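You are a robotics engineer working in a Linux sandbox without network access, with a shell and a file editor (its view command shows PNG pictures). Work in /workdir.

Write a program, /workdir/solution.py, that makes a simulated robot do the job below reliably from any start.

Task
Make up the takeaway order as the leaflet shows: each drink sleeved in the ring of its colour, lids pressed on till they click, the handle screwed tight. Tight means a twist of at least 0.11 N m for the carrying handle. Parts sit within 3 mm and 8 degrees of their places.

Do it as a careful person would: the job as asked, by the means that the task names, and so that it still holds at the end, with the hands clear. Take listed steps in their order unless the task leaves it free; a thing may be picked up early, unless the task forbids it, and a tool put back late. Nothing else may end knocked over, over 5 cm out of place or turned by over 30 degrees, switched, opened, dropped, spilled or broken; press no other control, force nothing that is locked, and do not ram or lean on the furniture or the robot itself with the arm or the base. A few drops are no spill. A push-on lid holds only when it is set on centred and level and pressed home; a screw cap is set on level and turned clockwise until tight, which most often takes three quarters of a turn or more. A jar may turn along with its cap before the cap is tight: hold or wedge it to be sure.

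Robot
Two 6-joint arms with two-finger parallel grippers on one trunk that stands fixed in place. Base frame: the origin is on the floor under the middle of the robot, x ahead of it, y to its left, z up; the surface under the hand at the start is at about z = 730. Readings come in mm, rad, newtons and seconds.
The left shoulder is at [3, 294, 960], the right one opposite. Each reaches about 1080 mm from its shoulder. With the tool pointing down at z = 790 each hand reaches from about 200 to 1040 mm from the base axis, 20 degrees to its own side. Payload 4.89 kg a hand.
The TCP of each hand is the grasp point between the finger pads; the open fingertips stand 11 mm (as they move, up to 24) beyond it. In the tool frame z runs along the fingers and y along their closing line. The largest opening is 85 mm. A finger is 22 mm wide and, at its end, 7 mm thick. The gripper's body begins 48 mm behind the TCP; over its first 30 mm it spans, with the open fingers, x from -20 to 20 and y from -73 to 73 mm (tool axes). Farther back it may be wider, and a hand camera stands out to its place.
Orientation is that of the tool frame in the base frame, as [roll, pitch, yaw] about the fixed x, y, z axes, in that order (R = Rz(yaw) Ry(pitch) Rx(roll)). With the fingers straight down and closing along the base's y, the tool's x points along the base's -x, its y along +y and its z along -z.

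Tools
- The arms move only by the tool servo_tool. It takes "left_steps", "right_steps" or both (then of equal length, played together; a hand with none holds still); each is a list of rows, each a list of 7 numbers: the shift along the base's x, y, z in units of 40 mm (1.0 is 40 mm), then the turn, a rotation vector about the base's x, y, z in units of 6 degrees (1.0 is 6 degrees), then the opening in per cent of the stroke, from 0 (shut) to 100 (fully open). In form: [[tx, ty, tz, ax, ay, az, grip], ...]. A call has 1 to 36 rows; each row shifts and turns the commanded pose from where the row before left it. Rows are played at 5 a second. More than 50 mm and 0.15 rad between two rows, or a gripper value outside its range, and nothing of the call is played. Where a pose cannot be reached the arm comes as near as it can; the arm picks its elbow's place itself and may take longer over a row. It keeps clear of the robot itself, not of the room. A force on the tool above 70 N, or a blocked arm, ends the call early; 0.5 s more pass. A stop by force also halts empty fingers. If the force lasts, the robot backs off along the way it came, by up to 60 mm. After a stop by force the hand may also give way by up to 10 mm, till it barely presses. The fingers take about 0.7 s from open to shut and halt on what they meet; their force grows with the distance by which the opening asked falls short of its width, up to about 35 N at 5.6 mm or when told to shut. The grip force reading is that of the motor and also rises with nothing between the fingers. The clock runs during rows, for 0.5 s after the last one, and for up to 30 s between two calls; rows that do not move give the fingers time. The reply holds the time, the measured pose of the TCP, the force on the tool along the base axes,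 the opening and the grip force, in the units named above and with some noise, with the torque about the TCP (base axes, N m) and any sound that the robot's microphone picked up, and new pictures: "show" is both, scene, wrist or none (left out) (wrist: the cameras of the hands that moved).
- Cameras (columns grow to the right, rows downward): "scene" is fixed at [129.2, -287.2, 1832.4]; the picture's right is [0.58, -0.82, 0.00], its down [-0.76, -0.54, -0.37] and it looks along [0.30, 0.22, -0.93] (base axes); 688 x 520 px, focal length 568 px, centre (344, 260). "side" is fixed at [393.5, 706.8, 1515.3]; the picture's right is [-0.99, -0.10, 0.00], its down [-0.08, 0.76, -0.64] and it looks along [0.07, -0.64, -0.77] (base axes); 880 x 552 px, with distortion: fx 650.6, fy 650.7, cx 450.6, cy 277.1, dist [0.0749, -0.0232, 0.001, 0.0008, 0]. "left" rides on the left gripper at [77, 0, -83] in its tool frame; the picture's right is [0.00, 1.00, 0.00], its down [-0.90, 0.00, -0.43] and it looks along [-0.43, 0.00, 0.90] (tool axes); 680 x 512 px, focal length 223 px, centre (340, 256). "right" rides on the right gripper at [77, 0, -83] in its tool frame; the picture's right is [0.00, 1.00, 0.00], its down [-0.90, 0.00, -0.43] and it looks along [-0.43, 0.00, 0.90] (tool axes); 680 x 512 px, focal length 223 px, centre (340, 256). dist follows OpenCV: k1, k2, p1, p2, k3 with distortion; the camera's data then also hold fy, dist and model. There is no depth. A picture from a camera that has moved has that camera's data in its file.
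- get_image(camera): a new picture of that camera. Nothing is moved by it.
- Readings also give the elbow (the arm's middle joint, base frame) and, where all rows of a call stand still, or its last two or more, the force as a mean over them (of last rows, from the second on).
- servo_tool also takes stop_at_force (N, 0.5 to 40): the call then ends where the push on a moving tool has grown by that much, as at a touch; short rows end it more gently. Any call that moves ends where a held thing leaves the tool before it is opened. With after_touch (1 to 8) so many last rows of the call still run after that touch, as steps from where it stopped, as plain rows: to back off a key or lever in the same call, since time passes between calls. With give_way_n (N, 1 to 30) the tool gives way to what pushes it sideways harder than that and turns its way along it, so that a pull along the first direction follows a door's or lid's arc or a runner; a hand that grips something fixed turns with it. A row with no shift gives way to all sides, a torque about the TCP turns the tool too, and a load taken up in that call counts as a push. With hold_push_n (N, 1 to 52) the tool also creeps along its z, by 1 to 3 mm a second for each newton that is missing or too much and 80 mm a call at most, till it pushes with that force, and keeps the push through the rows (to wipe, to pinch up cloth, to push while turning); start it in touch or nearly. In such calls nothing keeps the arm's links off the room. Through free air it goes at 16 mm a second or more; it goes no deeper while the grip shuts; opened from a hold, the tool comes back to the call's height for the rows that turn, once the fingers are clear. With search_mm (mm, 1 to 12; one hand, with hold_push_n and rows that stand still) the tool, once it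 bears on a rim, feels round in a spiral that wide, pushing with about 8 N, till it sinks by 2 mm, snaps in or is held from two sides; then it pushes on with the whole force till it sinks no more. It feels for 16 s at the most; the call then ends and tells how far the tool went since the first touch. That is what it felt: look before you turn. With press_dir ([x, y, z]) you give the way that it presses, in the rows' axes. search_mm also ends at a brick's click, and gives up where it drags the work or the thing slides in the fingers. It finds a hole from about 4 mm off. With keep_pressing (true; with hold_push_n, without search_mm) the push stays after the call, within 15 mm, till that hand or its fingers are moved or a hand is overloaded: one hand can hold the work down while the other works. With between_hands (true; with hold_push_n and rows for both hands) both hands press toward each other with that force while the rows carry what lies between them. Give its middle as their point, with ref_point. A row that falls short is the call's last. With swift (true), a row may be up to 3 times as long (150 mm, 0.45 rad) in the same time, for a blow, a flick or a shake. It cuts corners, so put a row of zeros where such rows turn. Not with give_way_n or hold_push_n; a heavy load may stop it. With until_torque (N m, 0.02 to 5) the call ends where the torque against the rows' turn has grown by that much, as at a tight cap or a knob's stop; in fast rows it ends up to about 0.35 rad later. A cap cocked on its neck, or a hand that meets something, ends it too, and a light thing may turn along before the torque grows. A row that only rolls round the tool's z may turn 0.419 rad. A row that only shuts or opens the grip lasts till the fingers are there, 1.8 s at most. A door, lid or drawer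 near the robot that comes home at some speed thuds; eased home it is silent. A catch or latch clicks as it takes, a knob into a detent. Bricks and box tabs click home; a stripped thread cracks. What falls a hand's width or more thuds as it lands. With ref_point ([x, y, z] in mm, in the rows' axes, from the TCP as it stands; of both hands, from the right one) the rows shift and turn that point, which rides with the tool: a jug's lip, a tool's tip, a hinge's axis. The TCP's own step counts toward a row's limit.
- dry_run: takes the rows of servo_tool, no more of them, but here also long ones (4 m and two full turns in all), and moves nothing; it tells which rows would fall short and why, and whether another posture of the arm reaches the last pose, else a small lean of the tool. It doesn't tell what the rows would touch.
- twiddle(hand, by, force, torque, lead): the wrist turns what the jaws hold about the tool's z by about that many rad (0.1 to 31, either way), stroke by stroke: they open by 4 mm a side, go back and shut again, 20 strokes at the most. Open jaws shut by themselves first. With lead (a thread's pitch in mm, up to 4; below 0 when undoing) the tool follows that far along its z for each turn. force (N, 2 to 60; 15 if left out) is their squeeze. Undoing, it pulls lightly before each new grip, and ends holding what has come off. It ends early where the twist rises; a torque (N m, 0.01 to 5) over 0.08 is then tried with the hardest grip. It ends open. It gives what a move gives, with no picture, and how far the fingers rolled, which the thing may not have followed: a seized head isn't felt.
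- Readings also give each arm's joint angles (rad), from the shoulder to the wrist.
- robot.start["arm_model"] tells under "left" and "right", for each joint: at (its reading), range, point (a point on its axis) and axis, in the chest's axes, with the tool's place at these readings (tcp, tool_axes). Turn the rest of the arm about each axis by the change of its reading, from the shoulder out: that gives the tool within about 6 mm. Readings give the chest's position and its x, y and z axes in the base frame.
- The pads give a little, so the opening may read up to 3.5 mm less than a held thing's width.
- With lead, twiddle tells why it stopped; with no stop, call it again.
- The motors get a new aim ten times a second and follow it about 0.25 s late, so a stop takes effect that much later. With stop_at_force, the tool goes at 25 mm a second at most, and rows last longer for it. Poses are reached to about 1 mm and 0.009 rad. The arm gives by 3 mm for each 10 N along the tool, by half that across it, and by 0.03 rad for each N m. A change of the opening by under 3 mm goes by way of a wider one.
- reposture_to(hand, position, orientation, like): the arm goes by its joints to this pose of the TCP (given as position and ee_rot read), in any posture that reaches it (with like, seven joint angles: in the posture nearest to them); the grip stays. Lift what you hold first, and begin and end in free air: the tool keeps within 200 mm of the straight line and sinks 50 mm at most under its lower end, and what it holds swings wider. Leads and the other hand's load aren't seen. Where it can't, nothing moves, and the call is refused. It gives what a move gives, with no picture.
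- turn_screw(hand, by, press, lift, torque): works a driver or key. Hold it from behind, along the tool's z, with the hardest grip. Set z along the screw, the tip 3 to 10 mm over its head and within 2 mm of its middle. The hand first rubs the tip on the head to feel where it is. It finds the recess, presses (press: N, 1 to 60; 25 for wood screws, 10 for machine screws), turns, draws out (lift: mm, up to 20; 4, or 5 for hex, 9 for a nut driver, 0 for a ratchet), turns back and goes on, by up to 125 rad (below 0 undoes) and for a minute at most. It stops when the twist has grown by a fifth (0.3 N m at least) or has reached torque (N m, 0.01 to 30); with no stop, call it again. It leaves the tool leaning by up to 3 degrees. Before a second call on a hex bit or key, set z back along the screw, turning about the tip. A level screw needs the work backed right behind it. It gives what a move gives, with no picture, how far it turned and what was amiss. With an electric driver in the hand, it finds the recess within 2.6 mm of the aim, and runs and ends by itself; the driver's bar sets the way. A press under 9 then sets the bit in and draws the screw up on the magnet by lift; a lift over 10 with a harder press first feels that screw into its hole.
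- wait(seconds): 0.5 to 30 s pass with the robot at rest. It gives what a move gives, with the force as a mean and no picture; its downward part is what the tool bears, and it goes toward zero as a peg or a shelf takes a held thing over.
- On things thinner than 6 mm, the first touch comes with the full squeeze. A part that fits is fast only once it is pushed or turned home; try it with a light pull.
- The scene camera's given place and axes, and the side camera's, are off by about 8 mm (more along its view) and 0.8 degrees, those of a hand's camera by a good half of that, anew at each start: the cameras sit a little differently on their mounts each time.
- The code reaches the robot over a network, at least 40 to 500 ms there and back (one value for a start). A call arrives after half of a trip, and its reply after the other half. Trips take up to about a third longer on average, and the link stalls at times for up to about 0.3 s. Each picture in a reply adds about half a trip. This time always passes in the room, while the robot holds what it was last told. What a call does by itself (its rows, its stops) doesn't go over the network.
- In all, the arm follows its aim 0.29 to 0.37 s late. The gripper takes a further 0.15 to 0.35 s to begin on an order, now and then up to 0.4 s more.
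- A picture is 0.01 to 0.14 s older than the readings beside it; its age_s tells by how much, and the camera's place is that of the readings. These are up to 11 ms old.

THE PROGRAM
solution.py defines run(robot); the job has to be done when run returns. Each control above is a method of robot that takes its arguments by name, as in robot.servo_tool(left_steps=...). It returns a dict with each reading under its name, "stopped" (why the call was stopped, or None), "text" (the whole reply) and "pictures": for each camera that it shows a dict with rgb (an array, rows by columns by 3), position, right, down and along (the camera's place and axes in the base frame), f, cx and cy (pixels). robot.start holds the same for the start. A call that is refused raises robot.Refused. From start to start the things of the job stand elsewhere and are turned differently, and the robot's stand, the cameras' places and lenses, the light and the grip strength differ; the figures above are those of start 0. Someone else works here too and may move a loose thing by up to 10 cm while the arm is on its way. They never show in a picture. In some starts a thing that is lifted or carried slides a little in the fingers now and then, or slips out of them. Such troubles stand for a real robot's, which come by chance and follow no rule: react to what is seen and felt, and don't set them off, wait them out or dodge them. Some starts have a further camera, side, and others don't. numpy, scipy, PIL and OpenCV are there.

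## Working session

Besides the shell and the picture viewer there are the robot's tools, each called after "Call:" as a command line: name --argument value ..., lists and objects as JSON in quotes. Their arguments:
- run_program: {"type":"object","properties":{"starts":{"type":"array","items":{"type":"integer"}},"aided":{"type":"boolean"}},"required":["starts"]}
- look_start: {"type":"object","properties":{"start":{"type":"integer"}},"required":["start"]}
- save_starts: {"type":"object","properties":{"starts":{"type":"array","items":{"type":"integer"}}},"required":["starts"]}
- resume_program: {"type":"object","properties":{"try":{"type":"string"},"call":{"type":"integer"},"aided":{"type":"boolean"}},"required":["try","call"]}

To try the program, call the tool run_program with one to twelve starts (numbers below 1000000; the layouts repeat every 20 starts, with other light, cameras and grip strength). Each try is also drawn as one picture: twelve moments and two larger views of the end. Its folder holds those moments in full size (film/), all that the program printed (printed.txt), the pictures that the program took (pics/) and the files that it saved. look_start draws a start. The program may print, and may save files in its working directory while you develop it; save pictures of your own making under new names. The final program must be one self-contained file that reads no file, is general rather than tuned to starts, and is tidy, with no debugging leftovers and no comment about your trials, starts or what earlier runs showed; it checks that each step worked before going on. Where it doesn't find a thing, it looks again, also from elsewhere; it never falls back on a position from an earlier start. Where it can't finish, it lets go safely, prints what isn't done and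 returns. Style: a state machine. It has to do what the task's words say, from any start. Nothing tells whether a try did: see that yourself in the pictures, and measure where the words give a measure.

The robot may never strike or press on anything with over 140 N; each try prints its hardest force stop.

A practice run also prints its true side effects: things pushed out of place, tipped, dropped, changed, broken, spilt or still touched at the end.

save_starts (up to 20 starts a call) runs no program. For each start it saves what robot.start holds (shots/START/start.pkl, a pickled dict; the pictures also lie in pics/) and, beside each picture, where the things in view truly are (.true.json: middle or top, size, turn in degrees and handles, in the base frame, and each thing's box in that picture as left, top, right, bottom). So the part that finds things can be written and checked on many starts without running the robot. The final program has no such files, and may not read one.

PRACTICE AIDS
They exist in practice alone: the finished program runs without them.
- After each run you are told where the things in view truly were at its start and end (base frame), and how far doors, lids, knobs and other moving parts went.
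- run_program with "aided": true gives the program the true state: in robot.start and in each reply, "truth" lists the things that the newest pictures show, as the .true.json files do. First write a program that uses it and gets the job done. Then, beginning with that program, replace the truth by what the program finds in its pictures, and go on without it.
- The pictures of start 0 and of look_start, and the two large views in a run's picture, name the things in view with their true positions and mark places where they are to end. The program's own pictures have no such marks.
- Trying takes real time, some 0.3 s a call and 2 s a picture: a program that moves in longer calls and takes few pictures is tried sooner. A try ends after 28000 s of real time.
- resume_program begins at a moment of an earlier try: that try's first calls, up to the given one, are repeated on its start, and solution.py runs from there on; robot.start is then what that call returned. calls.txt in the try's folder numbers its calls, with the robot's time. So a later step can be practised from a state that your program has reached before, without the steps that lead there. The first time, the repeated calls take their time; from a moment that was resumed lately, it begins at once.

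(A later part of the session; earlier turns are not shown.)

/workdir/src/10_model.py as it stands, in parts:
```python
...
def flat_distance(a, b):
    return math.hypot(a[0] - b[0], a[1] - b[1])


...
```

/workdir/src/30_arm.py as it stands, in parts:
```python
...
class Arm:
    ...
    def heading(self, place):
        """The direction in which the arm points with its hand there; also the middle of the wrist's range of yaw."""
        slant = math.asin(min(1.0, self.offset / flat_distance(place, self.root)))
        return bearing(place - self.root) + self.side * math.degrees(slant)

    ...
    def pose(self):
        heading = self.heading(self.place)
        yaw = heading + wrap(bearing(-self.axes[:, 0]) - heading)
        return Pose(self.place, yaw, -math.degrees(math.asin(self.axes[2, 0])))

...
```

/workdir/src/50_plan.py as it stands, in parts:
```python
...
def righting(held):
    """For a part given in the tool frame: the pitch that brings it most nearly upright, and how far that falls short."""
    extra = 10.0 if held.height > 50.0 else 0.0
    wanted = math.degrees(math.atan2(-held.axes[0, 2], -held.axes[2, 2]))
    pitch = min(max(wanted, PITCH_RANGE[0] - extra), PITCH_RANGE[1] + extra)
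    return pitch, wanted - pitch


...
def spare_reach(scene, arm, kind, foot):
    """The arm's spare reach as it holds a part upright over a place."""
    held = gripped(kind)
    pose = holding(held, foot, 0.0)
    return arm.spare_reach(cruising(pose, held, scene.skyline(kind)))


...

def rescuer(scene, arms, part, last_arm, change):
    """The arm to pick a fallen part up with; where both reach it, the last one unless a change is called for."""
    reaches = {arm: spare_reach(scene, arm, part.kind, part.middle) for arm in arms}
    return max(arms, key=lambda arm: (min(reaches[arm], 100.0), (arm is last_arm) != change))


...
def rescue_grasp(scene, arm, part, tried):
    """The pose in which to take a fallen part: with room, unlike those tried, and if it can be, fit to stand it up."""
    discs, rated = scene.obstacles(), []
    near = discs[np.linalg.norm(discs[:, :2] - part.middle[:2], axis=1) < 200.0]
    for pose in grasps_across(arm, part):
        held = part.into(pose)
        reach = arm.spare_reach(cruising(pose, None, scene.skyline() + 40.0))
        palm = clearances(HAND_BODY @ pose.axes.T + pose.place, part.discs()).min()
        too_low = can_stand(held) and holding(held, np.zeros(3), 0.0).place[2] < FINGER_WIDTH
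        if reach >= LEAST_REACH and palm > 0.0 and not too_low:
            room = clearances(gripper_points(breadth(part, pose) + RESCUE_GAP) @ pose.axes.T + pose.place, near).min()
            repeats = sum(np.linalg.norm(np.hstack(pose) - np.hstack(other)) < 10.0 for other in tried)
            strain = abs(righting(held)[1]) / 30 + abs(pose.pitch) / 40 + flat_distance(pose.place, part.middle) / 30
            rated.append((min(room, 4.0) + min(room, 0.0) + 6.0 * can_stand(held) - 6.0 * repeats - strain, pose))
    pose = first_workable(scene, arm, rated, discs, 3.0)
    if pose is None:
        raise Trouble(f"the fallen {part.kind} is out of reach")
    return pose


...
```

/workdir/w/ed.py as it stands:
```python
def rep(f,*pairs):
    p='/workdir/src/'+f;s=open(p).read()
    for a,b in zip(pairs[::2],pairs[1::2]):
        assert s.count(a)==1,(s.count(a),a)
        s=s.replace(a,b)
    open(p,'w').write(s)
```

```bash
cd /workdir; cat src/60_job.py
```

```text
# ---------------------------------------------------------------------------------------------------------------------
# The job
# ---------------------------------------------------------------------------------------------------------------------

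OVERHEAD = TABLE + 300.0
SURVEY_STOPS = [(460.0, 150.0), (660.0, 150.0), (850.0, 150.0), (850.0, -150.0), (660.0, -150.0), (460.0, -150.0)]
SURVEY_VARIANTS = [(0.0, 0.0), (-60.0, 25.0), (-30.0, -25.0)]  # shift along x, yaw
NUDGES = [(0.0, 0.0), (0.0, 0.0), (1.8, 0.0), (-1.8, 0.0), (0.0, 1.8), (0.0, -1.8)]
SEAT_SLACK = 5.5  # less than any rim stands above its seat
LID_FORCES = (10.0, 16.0)
TIGHT_TORQUE = 0.15  # N m; 0.11 is asked for
MOST_TROUBLES = 10  # in a row


class Job:
    """The state machine.  Each state is a method that returns the next state; a Trouble leads to recover."""

    def __init__(self, robot):
        self.arms = [Arm(robot, "left"), Arm(robot, "right")]
        self.scene = Scene()
        self.views = []
        self.surveys = self.troubles = 0
        self.calibrated = False
        self.move = self.grasp = self.held = None
        self.nudges, self.tried = [], []
        self.let_go_at = np.array([*np.mean(SURVEY_STOPS, axis=0), TABLE])

    def run(self):
        state = self.survey
        while state:
            try:
                state = state()
            except Trouble as trouble:
                state = self.setback(f"In {state.__name__}: {trouble}")

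    def setback(self, report):
        print(report)
        self.troubles += 1
        return self.recover if self.troubles <= MOST_TROUBLES else self.finish

    # Looking round ---------------------------------------------------------------------------------------------------

    def survey(self):
        """Take pictures of the whole table with both hands, from other places each time."""
        shift, yaw = SURVEY_VARIANTS[self.surveys % len(SURVEY_VARIANTS)]
        self.surveys += 1
        self.views = []
        for arm in self.arms:
            arm.grip = STROKE
            self.rise(arm)
        for x, y in SURVEY_STOPS:
            stops = {arm: Pose(np.array([x + shift, y + 300.0 * arm.side, OVERHEAD]), yaw) for arm in self.arms}
            stopped = play({arm: arm.rows([stop]) for arm, stop in stops.items()})
            if stopped:
                raise Trouble(stopped)
            self.views += [arm.look() for arm in self.arms]
        return self.take_stock if self.calibrated else self.calibrate

    def calibrate(self):
        """Find each hand camera's error from close pictures of the carrier."""
        carrier = find_carrier(self.views)
        if carrier.support < CARRIER_SUPPORT / 2:
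            raise Trouble("the carrier is not in sight")
        for arm in self.arms:
            self.use(arm)
            centre, close = carrier.place + 70.0 * UP, []
            arm.follow([Pose(centre, 70.0 * arm.side).at_height(OVERHEAD - 50.0)])
            for yaw in (70.0, -20.0, -110.0):
                arm.follow([Pose(centre, yaw * arm.side)], STEADY)
                close.append(arm.look())
            arm.follow([arm.pose.at_height(OVERHEAD - 50.0)])
            arm.mount[:] = 0.0
            far = nearest([view for view in self.views if view.mount is arm.mount], carrier.place, 2)
            carrier = calibrate(calibrate(carrier, far), close + far)
            if carrier.support < CALIBRATED_SUPPORT:
                arm.mount[:] = 0.0
                raise Trouble(f"the {arm.name} camera's pictures of the carrier disagree")
        self.scene.carrier, self.calibrated = carrier, True
        return self.take_stock

    def take_stock(self):
        scene = self.scene
        if not (scene.track_carrier(self.views) or scene.track_carrier(self.views, search=True)):
            raise Trouble("the carrier is not in sight")
        leaflet = find_leaflet(self.views)
        if leaflet.support < LEAFLET_SUPPORT:
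            raise Trouble("the leaflet is not in sight")
        scene.leaflet = leaflet
        scene.take_stock(self.views)
        return self.search if scene.missing() else self.choose

    # A part that has fallen ------------------------------------------------------------------------------------------

    def search(self):
        """Look for a missing part in any pose, first in the survey's pictures and then from close by."""
        scene, kind = self.scene, self.scene.missing()[0]
        for lead in scene.leads(kind, self.views, self.let_go_at)[:8]:
            far = nearest(self.views, lead, 4)
            part = scene.fallen(kind, lead, far, FALLEN_SUPPORT_AFAR)
            if part:
                self.use(rescuer(scene, self.arms, part, self.arm, change=bool(self.tried)))
                close = self.look_around(Pose(part.middle).at_height(TABLE + 175.0))
                part = scene.fallen(kind, heart(part), close + far[:2], FALLEN_SUPPORT)
            if part:
                self.move = Move(self.arm, part, scene.open_berths(kind)[0])
                return self.retrieve
        raise Trouble(f"a {kind} is not in sight")

    def retrieve(self):
        """Take the fallen part as deep as the fingers get."""
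        arm, part = self.arm, self.move.part
        self.tried.append(arm.pose)
        self.tried[-1] = grasp = rescue_grasp(self.scene, arm, part, self.tried)
        width = breadth(part, grasp)
        arm.grip = min(STROKE, width + RESCUE_GAP)
        self.travel(grasp.shifted(70.0 * UP))
        arm.follow([grasp.shifted(30.0 * UP)], GENTLE, stop_at_force=5.0)
        arm.trim(grasp.shifted(30.0 * UP), tolerance=0.7)
        if arm.sink(arm.place[2] - grasp.place[2]):
            arm.follow([arm.pose.shifted((1.0 + fingertip(width) - fingertip(arm.grip)) * UP)], GENTLE)
        arm.set_grip(0.0)
        if arm.opening < 4.0:
            raise Trouble(f"the fingers missed the fallen {part.kind}")
        held = part.into(arm)
        arm.follow([arm.pose.shifted(30.0 * UP)], 2.0, stop_at_force=3.5)  # More would mean that it is caught.
        self.held, self.tried = held, []
        return self.stand_up

    def stand_up(self):
        """Put it on a free spot, turned toward upright; a new survey shows whether it needs a second turn."""
        self.put_down(resting_place(self.scene, [self.arm], self.move.part, self.held))
        return self.setback(f"A fallen {self.move.part.kind} was picked up and put on the table.")

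    # Taking a part ---------------------------------------------------------------------------------------------------

    def choose(self):
        if not self.scene.open_berths():
            return self.inspect
        self.move = next_move(self.scene, self.arms, self.arm)
        self.use(self.move.arm)
        return self.approach

    def approach(self):
        """Go over the part and see that it still is where it was."""
        arm, scene, part = self.arm, self.scene, self.move.part
        scene.doubted = part
        grasp = best_grasp(scene, arm, part)
        arm.grip = PARTS[part.kind].width + APPROACH_GAP
        hover = grasp.at_height(max(grasp.place[2] + 45.0, TABLE + 100.0))
        views = []
        if part.kind == "biscuit":  # From the pose in which it is taken it is only seen edge-on.
            self.travel(cruising(askew(arm, hover), None, scene.skyline()))
            views.append(arm.look())
        self.travel(hover)
        seen = fit(part, views + [arm.look()], 8.0, others=scene.around(part))
        if seen.support < CLOSE_SUPPORT:
            raise Trouble(f"the {part.kind} is not where it was")
        scene.replace(part, seen)
        self.move = self.move._replace(part=seen)
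        if flat_distance(seen.place, part.place) > 4.0:
            return self.approach
        self.grasp = holding(gripped(part.kind, grasp.pitch), seen.place, grasp.yaw + wrap(seen.yaw - part.yaw))
        return self.take

    def take(self):
        arm, part, grasp = self.arm, self.move.part, self.grasp
        width = PARTS[part.kind].width
        if part.kind == "lid":  # It is held by its dome, with the fingertips on its shoulder to press it home.
            arm.set_grip(width + 4.0)
            arm.follow([grasp.shifted(13.0 * UP)], GENTLE, stop_at_force=5.0)
            arm.trim(grasp.shifted(13.0 * UP))
            arm.sink(18.0, force=2.5)
            if arm.place[2] > grasp.place[2] + 5.0:
                raise Trouble("the fingers met the lid's top")
        else:
            arm.follow([grasp], GENTLE, stop_at_force=5.0)
            arm.trim(grasp, tolerance=0.7)
        arm.set_grip(width - SQUEEZE)
        if abs(arm.opening - width) > 3.0:
            raise Trouble(f"the fingers missed the {part.kind}")
        self.held = gripped(part.kind, arm.pose.pitch)
        self.held.place = part.into(arm).place * [1, 0, 1]
        self.held.colour = part.colour
        self.scene.replace(part, None)
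        self.scene.doubted = None
        arm.heard, self.nudges, self.move.berth.fastened = "", list(NUDGES), False
        if part.kind in FASTENED and self.scene.sits(self.move.berth, part, slack=4.0):
            return self.press if part.kind == "lid" else self.screw
        arm.follow([grasp.shifted(30.0 * UP)], GENTLE)
        return self.set_down if self.move.stopover else self.carry

    def set_down(self):
        self.put_down(self.move.stopover)
        return self.choose

    # Putting it in ---------------------------------------------------------------------------------------------------

    def carry(self):
        """Bring the part over its berth and see that the carrier still is where it was."""
        arm, scene = self.arm, self.scene
        goal = scene.goal(self.move.berth)
        pose = best_pose(scene, arm, self.held, goal, RELEASE_GAP)
        if pose is None:
            raise Trouble("the carrier is out of this arm's reach")
        self.travel(cruising(pose, self.held, scene.skyline()))
        view = arm.look()
        if not scene.track_carrier([view], screen=self.held.out_of(arm)):
            raise Trouble("the carrier is not where it was")
        self.check_hold(view)
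        return self.align

    def align(self):
        """Hold the part just over its berth as a fresh look shows both; after repeated misses, a little beside."""
        arm, scene, berth = self.arm, self.scene, self.move.berth
        if not self.nudges:
            raise Trouble(f"the {berth.kind} does not go home")
        yaw, drop = arm.pose.yaw, PARTS[berth.kind].entry - PARTS[berth.kind].seat
        arm.follow([holding(self.held, scene.goal(berth).place + (drop + 14.0) * UP, yaw)], STEADY)
        view = arm.look()
        if not scene.track_carrier([view], screen=self.held.out_of(arm)):
            raise Trouble("the carrier is not where it was")
        self.check_hold(view)
        above = holding(self.held, scene.goal(berth).place + turn("z", yaw) @ [*self.nudges.pop(0), drop + 3.0], yaw)
        arm.follow([above], GENTLE)
        arm.trim(above, self.held.place)
        return self.press if berth.kind == "lid" else self.insert

    def insert(self):
        """Lower the part until it rests; where it lands on a rim, feel round for the opening."""
        arm, kind = self.arm, self.move.berth.kind
        for attempt in range(1 if kind == "handle" else 3):
            if attempt:
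                arm.feel_round()
            arm.sink(self.height_to_go() + 6.0)
            if self.height_to_go() < SEAT_SLACK:
                return self.screw if kind == "handle" else self.release
        return self.align

    def press(self):
        """Press the lid until it is heard to click."""
        for force in LID_FORCES:
            self.arm.sink(self.height_to_go() + 9.0, force)
            if "snap" in self.arm.heard or "click" in self.arm.heard:
                self.move.berth.fastened = True
                return self.release
        return self.align

    def screw(self):
        """Turn the handle clockwise, stroke by stroke, till it is snug, and then on till the twist shows it tight."""
        arm, scene = self.arm, self.scene
        handle, self.held = self.held.out_of(arm), None
        scene.replace(None, handle)
        heading = arm.heading(handle.place)
        arm.set_grip(0.0)
        snug = False
        for _ in range(8):
            if snug:
                if arm.twist(handle.place, -30.0, 1.0, 2 * TIGHT_TORQUE) or arm.torque() > TIGHT_TORQUE:
                    self.move.berth.fastened = True
                    return self.release
                snug = False
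            else:
                stroke = heading - YAW_RANGE - arm.pose.yaw
                snug = arm.twist(handle.place, stroke, 6.0, TIGHT_TORQUE, hold_push_n=4.0) or arm.torque() > TIGHT_TORQUE
            arm.set_grip(arm.opening + RELEASE_GAP)
            if not scene.track_carrier([arm.look()]):
                raise Trouble("the carrier has moved")
            fresh = holding(gripped("handle"), scene.carrier.place + STUD_SEAT * UP, heading + YAW_RANGE * (not snug))
            arm.follow([fresh._replace(yaw=arm.pose.yaw), fresh])
            arm.trim(fresh, tolerance=0.6)
            arm.set_grip(0.0)
        raise Trouble("the handle does not get tight")

    def release(self):
        self.let_go()
        return self.verify

    def verify(self):
        """See that the part sits in its berth, if need be from a second place."""
        arm, scene, berth = self.arm, self.scene, self.move.berth
        view = arm.look()
        part = scene.sight(berth, [view])
        if not scene.sits(berth, part):
            self.travel(askew(arm, arm.pose.at_height(TABLE + 200.0)))
            part = scene.sight(berth, [view, arm.look()])
        if not scene.sits(berth, part):
            raise Trouble(f"the {berth.kind} does not sit in its place")
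        scene.settle(berth, part)
        self.troubles = 0
        return self.choose

    # Ending ----------------------------------------------------------------------------------------------------------

    def inspect(self):
        """Look at the finished order from all sides; a part that has left its place is done again."""
        scene = self.scene
        views = self.look_around(Pose(scene.carrier.place + 200.0 * UP))
        scene.track_carrier(views)
        for berth in scene.berths:
            hidden = berth.kind in ("sleeve", "cup")
            if not hidden and not scene.sits(berth, scene.sight(berth, views), least_support=0.45):
                berth.part = None
                raise Trouble(f"a {berth.kind} has left its place")
        return self.finish

    def recover(self):
        """Put down what is still in the hand, and look at everything anew."""
        arm, scene = self.arm, self.scene
        if self.held and arm.opening > arm.grip + 2.5:
            part = self.move.part
            arm.follow([cruising(arm.pose, self.held, scene.skyline())], GENTLE)
            stood = scene.on_open_table(part.place) and part.tilt < 1.0
            self.put_down(part if stood else resting_place(scene, [arm], part, self.held))
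        elif arm.grip < STROKE:
            self.let_go()
        for arm in self.arms:
            self.park(arm)
        return self.survey

    def finish(self):
        """Leave both hands empty and clear, and report."""
        for way_out in (self.recover, self.abandon):
            try:
                way_out()
                break
            except Trouble as trouble:
                print(f"In finish: {trouble}")
        undone = [berth.name for berth in self.scene.open_berths()]
        print(f"Not done: {'; '.join(undone)}" if undone else "The order is made up.")

    def abandon(self):
        """Lower what is held until something bears it, and leave it there."""
        if self.held:
            self.arm.sink(self.held.out_of(self.arm).bottom - TABLE + 5.0)
        self.let_go()

    # Motions that the states share -----------------------------------------------------------------------------------

    def use(self, arm):
        self.arm = arm
        for other in self.arms:
            if other is not arm:
                self.park(other)

    def rise(self, arm):
        """Bring an empty hand up overhead, by way of the front of the leaflet if that is known."""
        pose, poses = arm.pose, []
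        if pose.place[2] > OVERHEAD - 5.0:
            return
        if self.scene.leaflet:
            pose = pose.at_height(max(pose.place[2], cruising(pose, None, self.scene.skyline()).place[2]))
            poses = [pose, self.scene.before_leaflet(pose)]
            pose = poses[-1]
        arm.follow(poses + [arm.within_reach(pose.at_height(OVERHEAD)._replace(pitch=0.0))])

    def park(self, arm):
        rest = Pose(np.array([380.0, 500.0 * arm.side, OVERHEAD]))
        if np.linalg.norm(arm.place - rest.place) > 10.0:
            self.rise(arm)
            arm.follow([rest])

    def travel(self, goal):
        """Go up, across in front of the leaflet, and down to a pose."""
        arm, scene = self.arm, self.scene
        level = cruising(goal, self.held, scene.skyline()).place[2]
        start, end = (pose.at_height(max(level, pose.place[2])) for pose in (arm.pose, goal))
        arm.follow([start, scene.before_leaflet(start), scene.before_leaflet(end), end, goal],
                   STEADY if self.held else BRISK)

    def look_around(self, pose):
        """Take pictures from three sides, with the hand as near to a pose as it can safely be."""
        arm, views = self.arm, []
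        pose = arm.within_reach(self.scene.before_leaflet(pose))
        for swing in (-100.0, 0.0, 100.0):
            self.travel(pose._replace(yaw=arm.heading(pose.place) + swing))
            views.append(arm.look())
        return views

    def check_hold(self, view):
        """See whether the part has slid in the fingers, and note where it now is."""
        arm = self.arm
        if arm.opening < arm.grip + 2.5:
            raise Trouble(f"the {self.held.kind} has slipped out")
        expected = self.held.out_of(arm)
        x, y, z, _, swing, _ = np.kron(np.eye(2), arm.axes.T)
        slides = [[z, y]] if expected.kind == "biscuit" else [[z, y], [x, z, y], [x, z, y, swing]]
        fits = [fit(expected, [view], 0.0, FLAT)] + [fit(expected, [view], 8.0, np.array(slide)) for slide in slides]
        seen = plainest(fits, (0.0, 0.05, 0.12, 0.25))
        if seen.support >= CLOSE_SUPPORT:
            self.held = seen.into(arm)

    def height_to_go(self):
        return max(0.0, self.held.out_of(self.arm).place[2] - self.scene.goal(self.move.berth).place[2])

    def put_down(self, target):
        """Stand the held part as the target stands, to be taken again."""
        arm, scene = self.arm, self.scene
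        pose = best_pose(scene, arm, self.held, target, APPROACH_GAP, any_yaw=target is not self.move.part)
        if pose is None:
            raise Trouble("the free spot is out of reach")
        self.travel(cruising(pose, self.held, scene.skyline()))
        self.check_hold(arm.look())
        pose = holding(self.held, target.place, pose.yaw)
        pose = pose.shifted((target.place[2] + 25.0 - self.held.out_of(pose).bottom) * UP)
        arm.follow([pose], GENTLE, stop_at_force=5.0)
        arm.trim(pose, self.held.place)
        arm.sink(32.0)
        if self.held.out_of(arm).bottom > target.place[2] + 12.0:
            raise Trouble(f"the {target.kind} met something before it stood")
        scene.replace(None, target)
        self.let_go(2 * target.radius + RELEASE_GAP + 4.0)

    def let_go(self, opening=0.0):
        arm = self.arm
        self.held, self.let_go_at = None, arm.place
        arm.set_grip(max(opening, arm.opening + RELEASE_GAP))
        if arm.place[2] < TABLE + 170.0:
            arm.follow([arm.pose.shifted(45.0 * UP)], GENTLE)


def run(robot):
    Job(robot).run()
```

```bash
cd /workdir; cat w/mk.sh w/dbg.py w/e4.py w/show.sh w/ed.py; ls runs | tail -20; df -h /workdir | tail -1
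```

```text
cd /workdir; cat src/[0-9]*.py w/dbg.py "$@" > solution.py; python3 -c "import ast;ast.parse(open('solution.py').read())"


# ---- development overlay
import pickle, sys, time, traceback
np.set_printoptions(suppress=True,linewidth=200,precision=1)
D={'n':0,'job':None,'log':[],'t':0}
def P(*a):
    with open('out.txt','a') as f: _print('[%d %.0f]'%(D['n'],D['t']),*a,file=f)
_print=print
def print(*a):
    P('PRINT',*a);_print(*[str(x)[:110] for x in a])
def T(t): return None if t is None else (t.kind,t.place.copy(),t.axes.copy(),t.colour,t.support)
def S(t): return '%s%s %s yaw %.1f tilt %.1f sup %.2f'%(t.kind,'/'+t.colour if t.colour else '',t.place,t.yaw,t.tilt,t.support)
class Rob:
    def __init__(s,r): s.r=r;s.start=r.start;s.Refused=r.Refused
    def __getattr__(s,name):
        def f(**k):
            r=getattr(s.r,name)(**k);D['n']+=1;D['t']=r.get('clock',D['t'])
            if name=='dry_run' and 'short' in r['text']: P('   dry',r['text'][r['text'].find('('):][:70])
            if r.get('heard'): P('   heard',r['heard'])
            if r.get('stopped'):
                h='left' if 'left_steps' in k else 'right'
                P('   stop',r['stopped'][11:85].replace('the force on the tool changed by as much as was asked','touch'),np.array(r[h+'_position']),r[h+'_contact_force'],r[h+'_moment'],r[h+'_grip_width'])
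            D['log'].append(('call',D['n'],{a:b for a,b in k.items() if 'steps' not in a},{a:b for a,b in r.items() if a not in('pictures','text')}))
            return r
        return f
_vi=View.__init__
def vi(s,p,m,o): _vi(s,p,m,o);s.id=(D['n'],[a.name for a in D['job'].arms if a.mount is m][0],o);D['log'].append(('pic',s.id,{k:v for k,v in p.items() if k!='rgb'},cv2.imencode('.png',s.rgb,[cv2.IMWRITE_PNG_COMPRESSION,1])[1]))
View.__init__=vi
_fit=fit
def fit(thing,views,span=0.0,freedom=None,others=()):
    r=_fit(thing,views,span,freedom,others);who=sys._getframe(1).f_code.co_name
    if who in('approach','check_hold','sight','track_carrier') or (who=='calibrate' and len(views)>2):
        D['log'].append(('fit',D['n'],who,[v.id for v in views],T(thing),T(r),[T(o) for o in others]))
        j=D['job'];d=r.place-thing.place
        if who=='check_hold': d=d@j.arm.axes
        if who=='sight': d=r.into(j.scene.carrier).place-j.scene.berths[int(np.argmin([flat_distance(j.scene.goal(b).place,thing.place) for b in j.scene.berths]))].spot
        P('  ',who,S(r),'d',d,'w',j.arm.opening)
    return r
def wrapstate(name):
    g=getattr(Job,name)
    def f(s):
        sc=s.scene
        D['log'].append(('state',D['n'],name,dict(mounts={a.name:a.mount.copy() for a in s.arms},carrier=T(sc.carrier),leaflet=T(sc.leaflet),loose=[T(t) for t in sc.loose],seen=[T(t) for t in sc.seen],berths=[T(b.part) for b in sc.berths],held=T(s.held),arm=s.arm.name,grips=[a.grip for a in s.arms],views=[v.id for v in s.views],
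            move=s.move and (T(s.move.part),sc.berths.index(s.move.berth),T(s.move.stopover)))))
        try: r=g(s)
        finally:
            if name=='take_stock':
                if sc.leaflet: P('   ',S(sc.leaflet))
                P('   ',' '.join('%s%s%.2f'%(t.kind[:3],t.place[:2].astype(int),t.support) for t in sc.loose))
        a=s.arm
        if name=='calibrate': P('mounts',*[np.round(a.mount,2).tolist() for a in s.arms])
        elif name=='choose' and r.__name__=='approach': P('=====',a.name,S(s.move.part),'->',s.move.berth.name,s.move.stopover and s.move.stopover.place)
        else: P(name,'done',a.place,'yaw %.0f pitch %.0f w'%a.pose[1:],a.opening,a.reply.get(a.name+'_grasp_force'),'foot %.1f'%(s.held.out_of(a).place[2]-TABLE) if s.held else '')
        return r
    f.__name__=name;setattr(Job,name,f)
for _n in 'survey calibrate take_stock search retrieve stand_up choose approach take set_down carry align insert press screw release verify inspect recover'.split(): wrapstate(_n)
_tq=Arm.torque
def tq(s):
    r=_tq(s);P('   torque %.3f yaw %.1f z %.1f'%(r,s.pose.yaw,s.place[2]));return r
Arm.torque=tq
_bp=best_pose
def best_pose(scene,arm,held,target,gap,any_yaw=False):
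    p=_bp(scene,arm,held,target,gap,any_yaw)
    if p: P('   plan yaw %.0f pitch %.0f room %.1f reach %.0f'%(p.yaw,p.pitch,clearances(gripper_points(PARTS[target.kind].width+gap)@p.axes.T+p.place,(lambda d:d[np.linalg.norm(d[:,:2]-target.place[:2],axis=1)>10])(scene.obstacles(target))).min(),arm.spare_reach(p)))
    return p
_fa=fallen_at
def fallen_at(kind,lead,ground,views,others):
    r=_fa(kind,lead,ground,views,others);D['log'].append(('fit',D['n'],'fallen',[v.id for v in views],lead,T(r),[T(o) for o in others]))
    P('   fallen',kind,len(views),'lead',lead,'mid',r.middle,'tilt %.0f bottom %.1f sup %.2f'%(r.tilt,r.bottom-TABLE,r.support));return r
_rg=rescue_grasp
def rescue_grasp(scene,arm,part,tried):
    p=_rg(scene,arm,part,tried);h=part.into(p)
    P('   rescue',arm.name,p.place,'yaw %.0f pitch %.0f room %.1f arm room %.0f rest tilt %.0f'%(p.yaw,p.pitch,clearances(gripper_points(breadth(part,p)+RESCUE_GAP)@p.axes.T+p.place,scene.obstacles()).min(),arm_room(arm,p,scene.obstacles()),h.out_of(holding(h,p.place,0.)).tilt));return p
def run(robot):
    try:
        D['job']=Job(Rob(robot));D['job'].run()
    except Exception: P(traceback.format_exc());raise
    finally: pickle.dump(D['log'],open('log.pkl','wb'))
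_carry=Job.carry
DROP={'biscuit':.7,'pot':.5,'handle':.8,'sleeve':.35,'cup':.4,'lid':.4}
def carry(j):
    sc,arm,b=j.scene,j.arm,j.move.berth
    rng=D.setdefault('rng',np.random.default_rng(int(sc.carrier.place[0]*1000)));done=D.setdefault('dropped',{})
    k=done.setdefault(b.kind,set());n=len(sc.open_berths(b.kind))
    if n in k or k.add(n) or rng.random()>DROP[b.kind]: return _carry(j)
    pose=best_pose(sc,arm,j.held,sc.goal(b),RELEASE_GAP)
    goal=cruising(pose,j.held,sc.skyline());start=arm.pose.at_height(goal.place[2])
    rows=arm.rows([start,sc.before_leaflet(start),sc.before_leaflet(goal),goal],STEADY)+[arm.row()]*3
    k=int(rng.integers(1,len(rows)-3))
    arm.grip=arm.opening+4
    for r in rows[k:]: r[6]=arm.row()[6]
    arm.play(rows[:k+5]);j.held=None
    raise Trouble('DROP %s %d/%d %s'%(b.kind,k,len(rows)-3,arm.place.astype(int)))
Job.carry=carry
def print(*a): P('PRINT',*a)
# show.sh run [n]
grep -E 'PRINT|fallen [a-z]+ 5|rescue|retrieve done|stand_up done|dry|Error|Traceback' /workdir/runs/$1/out.txt | sed 's/  */ /g; s/lead \[[^]]*\]//; s/was picked up and put on the table//; s/PRINT//' | uniq -f2 | cut -c1-150 | head -${2:-40}
def rep(f,*pairs):
    p='/workdir/src/'+f;s=open(p).read()
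    for a,b in zip(pairs[::2],pairs[1::2]):
        assert s.count(a)==1,(s.count(a),a)
        s=s.replace(a,b)
    open(p,'w').write(s)
018_start24
018_start25
018_start27
019_start82
019_start84
019_start85
019_start86
019_start87
019_start88
019_start92
019_start93
019_start94
019_start95
019_start96
019_start97
020_start0
021_start101
021_start103
021_start110
021_start119
/dev/vda        252G  5.6G   76G   7% /
```

```bash
cd /workdir/w; cat > p.py <<'EOF'
from ed import rep
rep('50_plan.py',
'''def rescuer(scene, arms, part, last_arm, change):
    """The arm to pick a fallen part up with; where both reach it, the last one unless a change is called for."""
    reaches = {arm: spare_reach(scene, arm, part.kind, part.middle) for arm in arms}
    return max(arms, key=lambda arm: (min(reaches[arm], 100.0), (arm is last_arm) != change))
''',
'''def rescuer(scene, arms, part, last_arm, failed_arm):
    """The arm to pick a fallen part up with; where both reach it, the last one unless that has failed at it."""
    reaches = {arm: spare_reach(scene, arm, part.kind, part.middle) for arm in arms}
    return max(arms, key=lambda arm: (min(reaches[arm], 100.0), arm is not failed_arm, arm is last_arm))
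''',
'''            strain = abs(righting(held)[1]) / 30 + abs(pose.pitch) / 40 + flat_distance(pose.place, part.middle) / 30
''',
'''            strain = (abs(righting(held)[1]) / 30 + abs(pose.pitch) / 40 + flat_distance(pose.place, part.middle) / 30
                      + abs(pose.yaw - arm.heading(pose.place)) / 300)
''')
rep('60_job.py',
'''        self.move = self.grasp = self.held = None
''','''        self.move = self.grasp = self.held = self.failed_arm = None
''',
'''self.arm, change=bool(self.tried)))''','''self.arm, self.failed_arm))''',
'''        self.tried.append(arm.pose)
        self.tried[-1] = grasp = rescue_grasp(self.scene, arm, part, self.tried)
''','''        self.failed_arm = arm
        grasp = rescue_grasp(self.scene, arm, part, self.tried)
        self.tried.append(grasp)
''',
'''        self.held, self.tried = held, []
''','''        self.held, self.tried, self.failed_arm = held, [], None
''')
EOF
python3 p.py; sh mk.sh w/e4.py
```

```text
(no output)
```

Call:
run_program --starts '[103,110,119,112]'

```text
start 103: the program ran to its end; ended at 2348 s after 1127 calls; force stops 0; side effects: none; picture: runs/022_start103/film.png
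truly, at the start (base frame, mm): cup carrier middle [556.0, 33.0, 742.0], turned -93.0 degrees; cup sleeve middle [449.0, 253.0, 747.0], turned 143.0 degrees; espresso cup middle [643.0, -327.0, 763.0], turned -89.0 degrees; cream pot middle [345.0, 305.0, 742.0], turned -171.0 degrees; cup sleeve middle [732.0, -331.0, 747.0], turned -53.0 degrees; decaf cup middle [611.0, 326.0, 763.0], turned -14.0 degrees; cream pot middle [580.0, -437.0, 742.0], turned -159.0 degrees; cup sleeve middle [367.0, 466.0, 747.0], turned -25.0 degrees; macchiato cup middle [516.0, 381.0, 763.0], turned 102.0 degrees; cream pot middle [570.0, 241.0, 742.0], turned 108.0 degrees; cup sleeve middle [484.0, -320.0, 747.0], turned 82.0 degrees; mocha cup middle [621.0, -202.0, 763.0], turned -71.0 degrees; cream pot middle [456.0, -398.0, 742.0], turned -70.0 degrees; wrapped biscuit middle [377.0, 50.0, 761.0], turned -107.0 degrees; wrapped biscuit middle [354.0, -27.0, 761.0], turned -107.0 degrees; sip lid middle [764.0, 368.0, 738.0], turned 166.0 degrees
truly, at the end (base frame, mm): cup carrier middle [579.0, 53.0, 742.0], turned -93.0 degrees; cup sleeve middle [533.0, 107.0, 762.0], turned -132.0 degrees; espresso cup middle [629.0, 102.0, 770.0], turned 20.0 degrees; cream pot middle [552.0, 176.0, 749.0], turned -102.0 degrees; cup sleeve middle [625.0, -1.0, 762.0], turned -107.0 degrees; decaf cup middle [624.0, -1.0, 770.0], turned -106.0 degrees; cream pot middle [605.0, -70.0, 749.0], turned -132.0 degrees; cup sleeve middle [629.0, 102.0, 762.0], turned -48.0 degrees; macchiato cup middle [534.0, 106.0, 770.0], turned -5.0 degrees; cream pot middle [616.0, 173.0, 749.0], turned -158.0 degrees; cup sleeve middle [528.0, 4.0, 762.0], turned 176.0 degrees; mocha cup middle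 [528.0, 4.0, 770.0], turned 10.0 degrees; cream pot middle [540.0, -67.0, 749.0], turned -38.0 degrees; wrapped biscuit middle [649.0, 49.0, 763.0], turned -93.0 degrees; wrapped biscuit middle [508.0, 57.0, 763.0], turned -93.0 degrees; sip lid middle [629.0, 102.0, 807.0], turned 168.0 degrees

start 110: the program ran to its end; ended at 2206 s after 960 calls; force stops 0; side effects: none; picture: runs/022_start110/film.png
truly, at the start (base frame, mm): cup carrier middle [672.0, 21.0, 742.0], turned -89.0 degrees; cup sleeve middle [686.0, 222.0, 747.0], turned 80.0 degrees; espresso cup middle [730.0, -327.0, 763.0], turned 126.0 degrees; cream pot middle [552.0, 431.0, 742.0], turned 78.0 degrees; cup sleeve middle [896.0, -372.0, 747.0], turned -47.0 degrees; decaf cup middle [781.0, 246.0, 763.0], turned -104.0 degrees; cream pot middle [514.0, -190.0, 742.0], turned 124.0 degrees; cup sleeve middle [786.0, 478.0, 747.0], turned -144.0 degrees; macchiato cup middle [515.0, 288.0, 763.0], turned 46.0 degrees; cream pot middle [952.0, 278.0, 742.0], turned -110.0 degrees; cup sleeve middle [685.0, -189.0, 747.0], turned 123.0 degrees; mocha cup middle [828.0, -5.0, 763.0], turned -84.0 degrees; cream pot middle [625.0, -322.0, 742.0], turned -25.0 degrees; wrapped biscuit middle [520.0, 19.0, 761.0], turned -84.0 degrees; wrapped biscuit middle [528.0, -60.0, 761.0], turned -84.0 degrees; sip lid middle [657.0, 318.0, 738.0], turned -118.0 degrees
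truly, at the end (base frame, mm): cup carrier middle [673.0, 22.0, 742.0], turned -89.0 degrees; cup sleeve middle [625.0, 74.0, 762.0], turned 15.0 degrees; espresso cup middle [730.0, -327.0, 763.0], turned 126.0 degrees; cream pot middle [639.0, 144.0, 749.0], turned 37.0 degrees; cup sleeve middle [722.0, -29.0, 762.0], turned 75.0 degrees; decaf cup middle [781.0, 246.0, 763.0], turned -104.0 degrees; cream pot middle [706.0, -100.0, 749.0], turned -77.0 degrees; cup sleeve middle [683.0, 203.0, 747.0], turned 71.0 degrees; macchiato cup middle [515.0, 288.0, 763.0], turned 46.0 degrees; cream pot middle [703.0, 144.0, 749.0], turned -68.0 degrees; cup sleeve middle [627.0, -31.0, 762.0], turned 146.0 degrees; mocha cup middle [828.0, -5.0, 763.0], turned -84.0 degrees; cream pot middle [643.0, -101.0, 749.0], turned -79.0 degrees; wrapped biscuit middle [604.0, 21.0, 763.0], turned -89.0 degrees; wrapped biscuit middle [744.0, 23.0, 763.0], turned -89.0 degrees; sip lid middle [657.0, 318.0, 738.0], turned -118.0 degrees

start 119: the program ran to its end; ended at 2239 s after 996 calls; force stops 0; side effects: none; picture: runs/022_start119/film.png
truly, at the start (base frame, mm): cup carrier middle [645.0, -20.0, 742.0], turned -90.0 degrees; cup sleeve middle [633.0, 357.0, 747.0], turned -137.0 degrees; espresso cup middle [798.0, -364.0, 763.0], turned 76.0 degrees; cream pot middle [516.0, 460.0, 742.0], turned -117.0 degrees; cup sleeve middle [660.0, -294.0, 747.0], turned 93.0 degrees; decaf cup middle [819.0, 352.0, 763.0], turned -76.0 degrees; cream pot middle [670.0, -518.0, 742.0], turned -124.0 degrees; cup sleeve middle [745.0, 479.0, 747.0], turned -153.0 degrees; macchiato cup middle [746.0, 204.0, 763.0], turned 96.0 degrees;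 cream pot middle [610.0, 214.0, 742.0], turned 28.0 degrees; cup sleeve middle [568.0, -282.0, 747.0], turned -170.0 degrees; mocha cup middle [749.0, -256.0, 763.0], turned -13.0 degrees; cream pot middle [454.0, -308.0, 742.0], turned -53.0 degrees; wrapped biscuit middle [451.0, 59.0, 761.0], turned -64.0 degrees; wrapped biscuit middle [486.0, -13.0, 761.0], turned -64.0 degrees; sip lid middle [492.0, 369.0, 738.0], turned -21.0 degrees
truly, at the end (base frame, mm): cup carrier middle [647.0, -18.0, 742.0], turned -90.0 degrees; cup sleeve middle [599.0, 34.0, 762.0], turned 126.0 degrees; espresso cup middle [694.0, 35.0, 770.0], turned 172.0 degrees; cream pot middle [614.0, 103.0, 749.0], turned -48.0 degrees; cup sleeve middle [695.0, -70.0, 762.0], turned 89.0 degrees; decaf cup middle [696.0, -70.0, 770.0], turned -168.0 degrees; cream pot middle [679.0, -140.0, 749.0], turned -58.0 degrees; cup sleeve middle [694.0, 35.0, 762.0], turned 99.0 degrees; macchiato cup middle [599.0, 34.0, 770.0], turned 28.0 degrees; cream pot middle [678.0, 104.0, 749.0], turned -100.0 degrees; cup sleeve middle [599.0, -71.0, 762.0], turned -87.0 degrees; mocha cup middle [598.0, -71.0, 770.0], turned -79.0 degrees; cream pot middle [615.0, -140.0, 749.0], turned -125.0 degrees; wrapped biscuit middle [577.0, -18.0, 763.0], turned -90.0 degrees; wrapped biscuit middle [717.0, -17.0, 763.0], turned -90.0 degrees; sip lid middle [694.0, 35.0, 807.0], turned -19.0 degrees

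start 112: the program ran to its end; ended at 2167 s after 922 calls; force stops 0; side effects: none; picture: runs/022_start112/film.png
truly, at the start (base frame, mm): cup carrier middle [746.0, 126.0, 742.0], turned 97.0 degrees; cup sleeve middle [523.0, 158.0, 747.0], turned 121.0 degrees; espresso cup middle [750.0, -441.0, 763.0], turned -155.0 degrees; cream pot middle [581.0, 445.0, 742.0], turned 87.0 degrees; cup sleeve middle [810.0, -87.0, 747.0], turned -83.0 degrees; decaf cup middle [715.0, 382.0, 763.0], turned 76.0 degrees; cream pot middle [511.0, -403.0, 742.0], turned 72.0 degrees; cup sleeve middle [545.0, 553.0, 747.0], turned -73.0 degrees; macchiato cup middle [864.0, 419.0, 763.0], turned 49.0 degrees; cream pot middle [514.0, 400.0, 742.0], turned 0.0 degrees; cup sleeve middle [759.0, -345.0, 747.0], turned -107.0 degrees; mocha cup middle [625.0, -120.0, 763.0], turned -28.0 degrees; cream pot middle [539.0, -295.0, 742.0], turned -83.0 degrees; wrapped biscuit middle [530.0, 70.0, 761.0], turned -90.0 degrees; wrapped biscuit middle [530.0, -10.0, 761.0], turned -90.0 degrees; sip lid middle [603.0, 363.0, 738.0], turned -88.0 degrees
truly, at the end (base frame, mm): cup carrier middle [746.0, 125.0, 742.0], turned 97.0 degrees; cup sleeve middle [800.0, 79.0, 762.0], turned 69.0 degrees; espresso cup middle [705.0, 68.0, 770.0], turned -44.0 degrees; cream pot middle [701.0, 242.0, 749.0], turned 81.0 degrees; cup sleeve middle [692.0, 170.0, 762.0], turned -42.0 degrees; decaf cup middle [692.0, 170.0, 770.0], turned -18.0 degrees; cream pot middle [793.0, 8.0, 749.0], turned 138.0 degrees; cup sleeve middle [789.0, 182.0, 762.0], turned 174.0 degrees; macchiato cup middle [800.0, 80.0, 770.0], turned 142.0 degrees; cream pot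 middle [765.0, 249.0, 749.0], turned 38.0 degrees; cup sleeve middle [705.0, 68.0, 762.0], turned -45.0 degrees; mocha cup middle [789.0, 182.0, 770.0], turned -76.0 degrees; cream pot middle [729.0, 0.0, 749.0], turned 70.0 degrees; wrapped biscuit middle [677.0, 116.0, 763.0], turned -83.0 degrees; wrapped biscuit middle [817.0, 132.0, 763.0], turned -83.0 degrees; sip lid middle [731.0, 215.0, 760.0], turned -139.0 degrees
```

```bash
cd /workdir/w; for s in 103 119; do echo == $s; sh show.sh 022_start$s 50; done
```

```text
== 103
[29 45]  In calibrate: the left camera's pictures of the carrier disagree
[68 119]  In calibrate: the right camera's pictures of the carrier disagree
[118 231]  In carry: DROP biscuit 1/11 [404 52 929]
[146 299] fallen biscuit 5  mid [400.2 8.8 738.2] tilt 90 bottom 0.9 sup 0.93
[147 299] rescue left [400.8 10.5 758.5] yaw 71 pitch 25 room 6.1 arm room 7 rest tilt 0
[153 323]  In retrieve: the fingers missed the fallen biscuit
[182 396] fallen biscuit 5  mid [418. 8.5 734. ] tilt 90 bottom 0.0 sup 0.88
[183 396] rescue right [418.7 10.1 757.7] yaw 65 pitch 25 room 11.1 arm room 11 rest tilt 0
[189 425] retrieve done [418.9 9.9 787.2] yaw 65 pitch 25 w 26.1 34.5 foot 34.3
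[190 425] dry (row 6: the arm would meet the other arm; short by 38.0 mm and 0.384 r
[191 425] dry (row 5: the arm would meet the other arm; short by 6.0 mm and 0.052 ra
[192 425] dry (row 6: the arm would meet the other arm; short by 37.0 mm and 0.349 r
[193 425] dry (row 5: the arm would meet the other arm; short by 16.0 mm and 0.14 ra
[194 425] dry (row 5: the arm would meet the other arm; short by 24.0 mm and 0.209 r
[195 425] dry (row 6: the arm would meet the other arm; short by 34.0 mm and 0.332 r
[196 425] dry (row 6: the arm would meet the other arm; short by 30.0 mm and 0.279 r
[197 425] dry (row 6: the arm would meet the other arm; short by 71.0 mm and 0.0 rad
[198 425] dry (row 5: the arm would meet the other arm; short by 5.0 mm and 0.052 ra
[199 425] dry (row 5: the arm would meet the other arm; short by 3.0 mm and 0.035 ra
[200 425] dry (row 6: the arm would meet the other arm; short by 63.0 mm and 0.0 rad
[201 425] dry (row 6: the arm would meet the other arm; short by 40.0 mm and 0.367 r
[202 425] dry (row 6: the arm would meet the other arm; short by 91.0 mm and 0.017 r
[203 425] dry (row 5: the arm would meet the other arm; short by 16.0 mm and 0.14 ra
[204 425] dry (row 6: the arm would meet the other arm; short by 37.0 mm and 0.349 r
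[205 425] dry (row 5: the arm would meet the other arm; short by 25.0 mm and 0.209 r
[206 425] dry (row 6: the arm would meet the other arm; short by 31.0 mm and 0.279 r
[207 425] dry (row 5: the arm would meet the other arm; short by 8.0 mm and 0.087 ra
[209 425] dry (row 5: the arm would meet the other arm; short by 6.0 mm and 0.052 ra
[210 425] dry (row 6: the arm would meet the other arm; short by 59.0 mm and 0.0 rad
[211 425] dry (row 6: the arm would meet the other arm; short by 43.0 mm and 0.384 r
[212 425] dry (row 6: the arm would meet the other arm; short by 91.0 mm and 0.0 rad
[213 425] dry (row 6: the arm would meet the other arm; short by 39.0 mm and 0.332 r
[215 425] dry (row 5: the arm would meet the other arm; short by 8.0 mm and 0.087 ra
[217 425] dry (row 5: the arm would meet the other arm; short by 6.0 mm and 0.052 ra
[218 425] dry (row 6: the arm would meet the other arm; short by 59.0 mm and 0.0 rad
[219 425] dry (row 6: the arm would meet the other arm; short by 43.0 mm and 0.384 r
[220 425] dry (row 6: the arm would meet the other arm; short by 91.0 mm and 0.0 rad
[221 425] dry (row 6: the arm would meet the other arm; short by 39.0 mm and 0.332 r
[230 453]  A fallen biscuit .
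[230 453] stand_up done [382.4 148.8 797.4] yaw -38 pitch -65 w 39.9 0.1 
[300 594]  In carry: DROP pot 6/22 [587 216 912]
[348 687]  In carry: DROP pot 7/15 [506 206 912]
[376 750] fallen pot 5  mid [423.9 259. 776.5] tilt 1 bottom 34.2 sup 0.93
[376 750] rescue left [423.8 259. 795.3] yaw -4 pitch 0 room 9.6 arm room 72 rest tilt 0
[382 775] retrieve done [423.3 257.6 823.7] yaw -4 pitch -0 w 35.6 33.9 foot 63.6
[391 797]  A fallen pot .
[391 797] stand_up done [348.3 285.6 805.4] yaw -0 pitch -1 w 47.7 0.1 
[559 1145]  In carry: DROP sleeve 15/19 [625 0 926]
[587 1206] fallen sleeve 5  mid [711.3 -39.3 753.1] tilt 161 bottom -2.4 sup 0.75
[587 1206] rescue right [713.9 -38.7 763.2] yaw 12 pitch -15 room 4.9 arm room 5 rest tilt 111
== 119
[47 99]  In carry: DROP biscuit 4/10 [576 -20 932]
[75 168] fallen biscuit 5  mid [461.3 10.9 748.6] tilt 91 bottom 5.5 sup 0.91
[76 168] rescue right [455.1 6.4 763.4] yaw 36 pitch 30 room 6.4 arm room 35 rest tilt 0
[83 198] retrieve done [455.1 6.7 793.7] yaw 36 pitch 30 w 10.1 36.4 foot 48.9
[95 225]  A fallen biscuit .
[95 225] stand_up done [ 609.3 -447.3 809. ] yaw -136 pitch -60 w 39.6 0.1 
[145 335]  In carry: DROP biscuit 4/21 [ 646 -322 931]
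[173 404] fallen biscuit 5  mid [ 595.1 -411.2 734. ] tilt 90 bottom 0.0 sup 0.90
[174 404] rescue right [ 596.5 -412.3 757.7] yaw -40 pitch 25 room 23.9 arm room 24 rest tilt 0
[180 435] retrieve done [ 595.4 -412.3 787.9] yaw -40 pitch 25 w 26.2 36.8 foot 34.1
[190 458]  A fallen biscuit .
[190 458] stand_up done [ 740.8 -468.5 798.7] yaw -49 pitch -65 w 39.5 0.1 
[273 628]  In carry: DROP pot 12/15 [677 100 916]
[301 688] fallen pot 5  mid [671.5 112.2 756.7] tilt 2 bottom 14.2 sup 0.99
[301 688] rescue left [671.4 112.4 775.6] yaw -12 pitch 0 room 15.6 arm room 33 rest tilt 1
[308 714] retrieve done [671.8 113.3 804. ] yaw -12 pitch 0 w 35.2 36.3 foot 45.4
[320 739]  A fallen pot .
[320 739] stand_up done [635.6 209.6 802.8] yaw -8 pitch -1 w 48.2 0.1 
[369 833]  In carry: DROP pot 17/19 [614 102 914]
[397 894] fallen pot 5  mid [613.3 106.4 754.2] tilt 51 bottom 6.5 sup 0.90
[397 894] rescue left [613.9 110.1 771.3] yaw -99 pitch 0 room 8.4 arm room 58 rest tilt 0
[402 920] retrieve done [614.4 110.7 801. ] yaw -99 pitch -0 w 35.0 36.6 foot 45.7
[412 942]  A fallen pot .
[412 942] stand_up done [605.4 198.4 802.8] yaw -88 pitch -51 w 47.8 0.1 
[459 1030]  In carry: DROP handle 5/16 [ 661 -166 949]
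[487 1106] fallen handle 5  mid [ 669.9 -276.7 747. ] tilt 90 bottom 0.0 sup 0.65
[488 1106] rescue right [ 671.9 -277.2 759.8] yaw -17 pitch 25 room 17.9 arm room 18 rest tilt 0
[490 1127]  In retrieve: stopped in row 4 (right hand): the force on the tool changed by as much as was asked; the commanded pose now lies on the row'
[519 1208] fallen handle 5  mid [ 670. -276.6 747. ] tilt 90 bottom 0.0 sup 0.64
[520 1208] rescue right [ 663.3 -274.5 759.2] yaw -17 pitch 30 room 7.0 arm room 7 rest tilt 0
[526 1246] retrieve done [ 663.4 -274.3 787.9] yaw -17 pitch 30 w 15.4 37.1 foot 41.5
[534 1266]  A fallen handle .
[534 1266] stand_up done [ 677.3 -342.6 845.5] yaw -104 pitch -59 w 46.1 0.1 
[563 1338] fallen handle 5  mid [ 680.1 -337.5 793.2] tilt 0 bottom 0.0 sup 0.84
[563 1338] rescue right [ 680.1 -337.5 815.3] yaw -0 pitch 0 room 29.3 arm room 72 rest tilt 0
[568 1381] retrieve done [ 680.7 -337.8 844.3] yaw 0 pitch 0 w 41.1 26.3 foot 29.8
[575 1398]  A fallen handle .
[575 1398] stand_up done [ 648.2 -239.3 858.6] yaw 5 pitch 0 w 49.2 0.0 
[719 1694]  In carry: DROP sleeve 1/20 [633 356 927]
[782 1820]  In carry: DROP cup 5/18 [693 143 956]
[908 2066]  In carry: DROP lid 12/20 [ 668 -119 917]
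[996 2239]  The order is made up.
```

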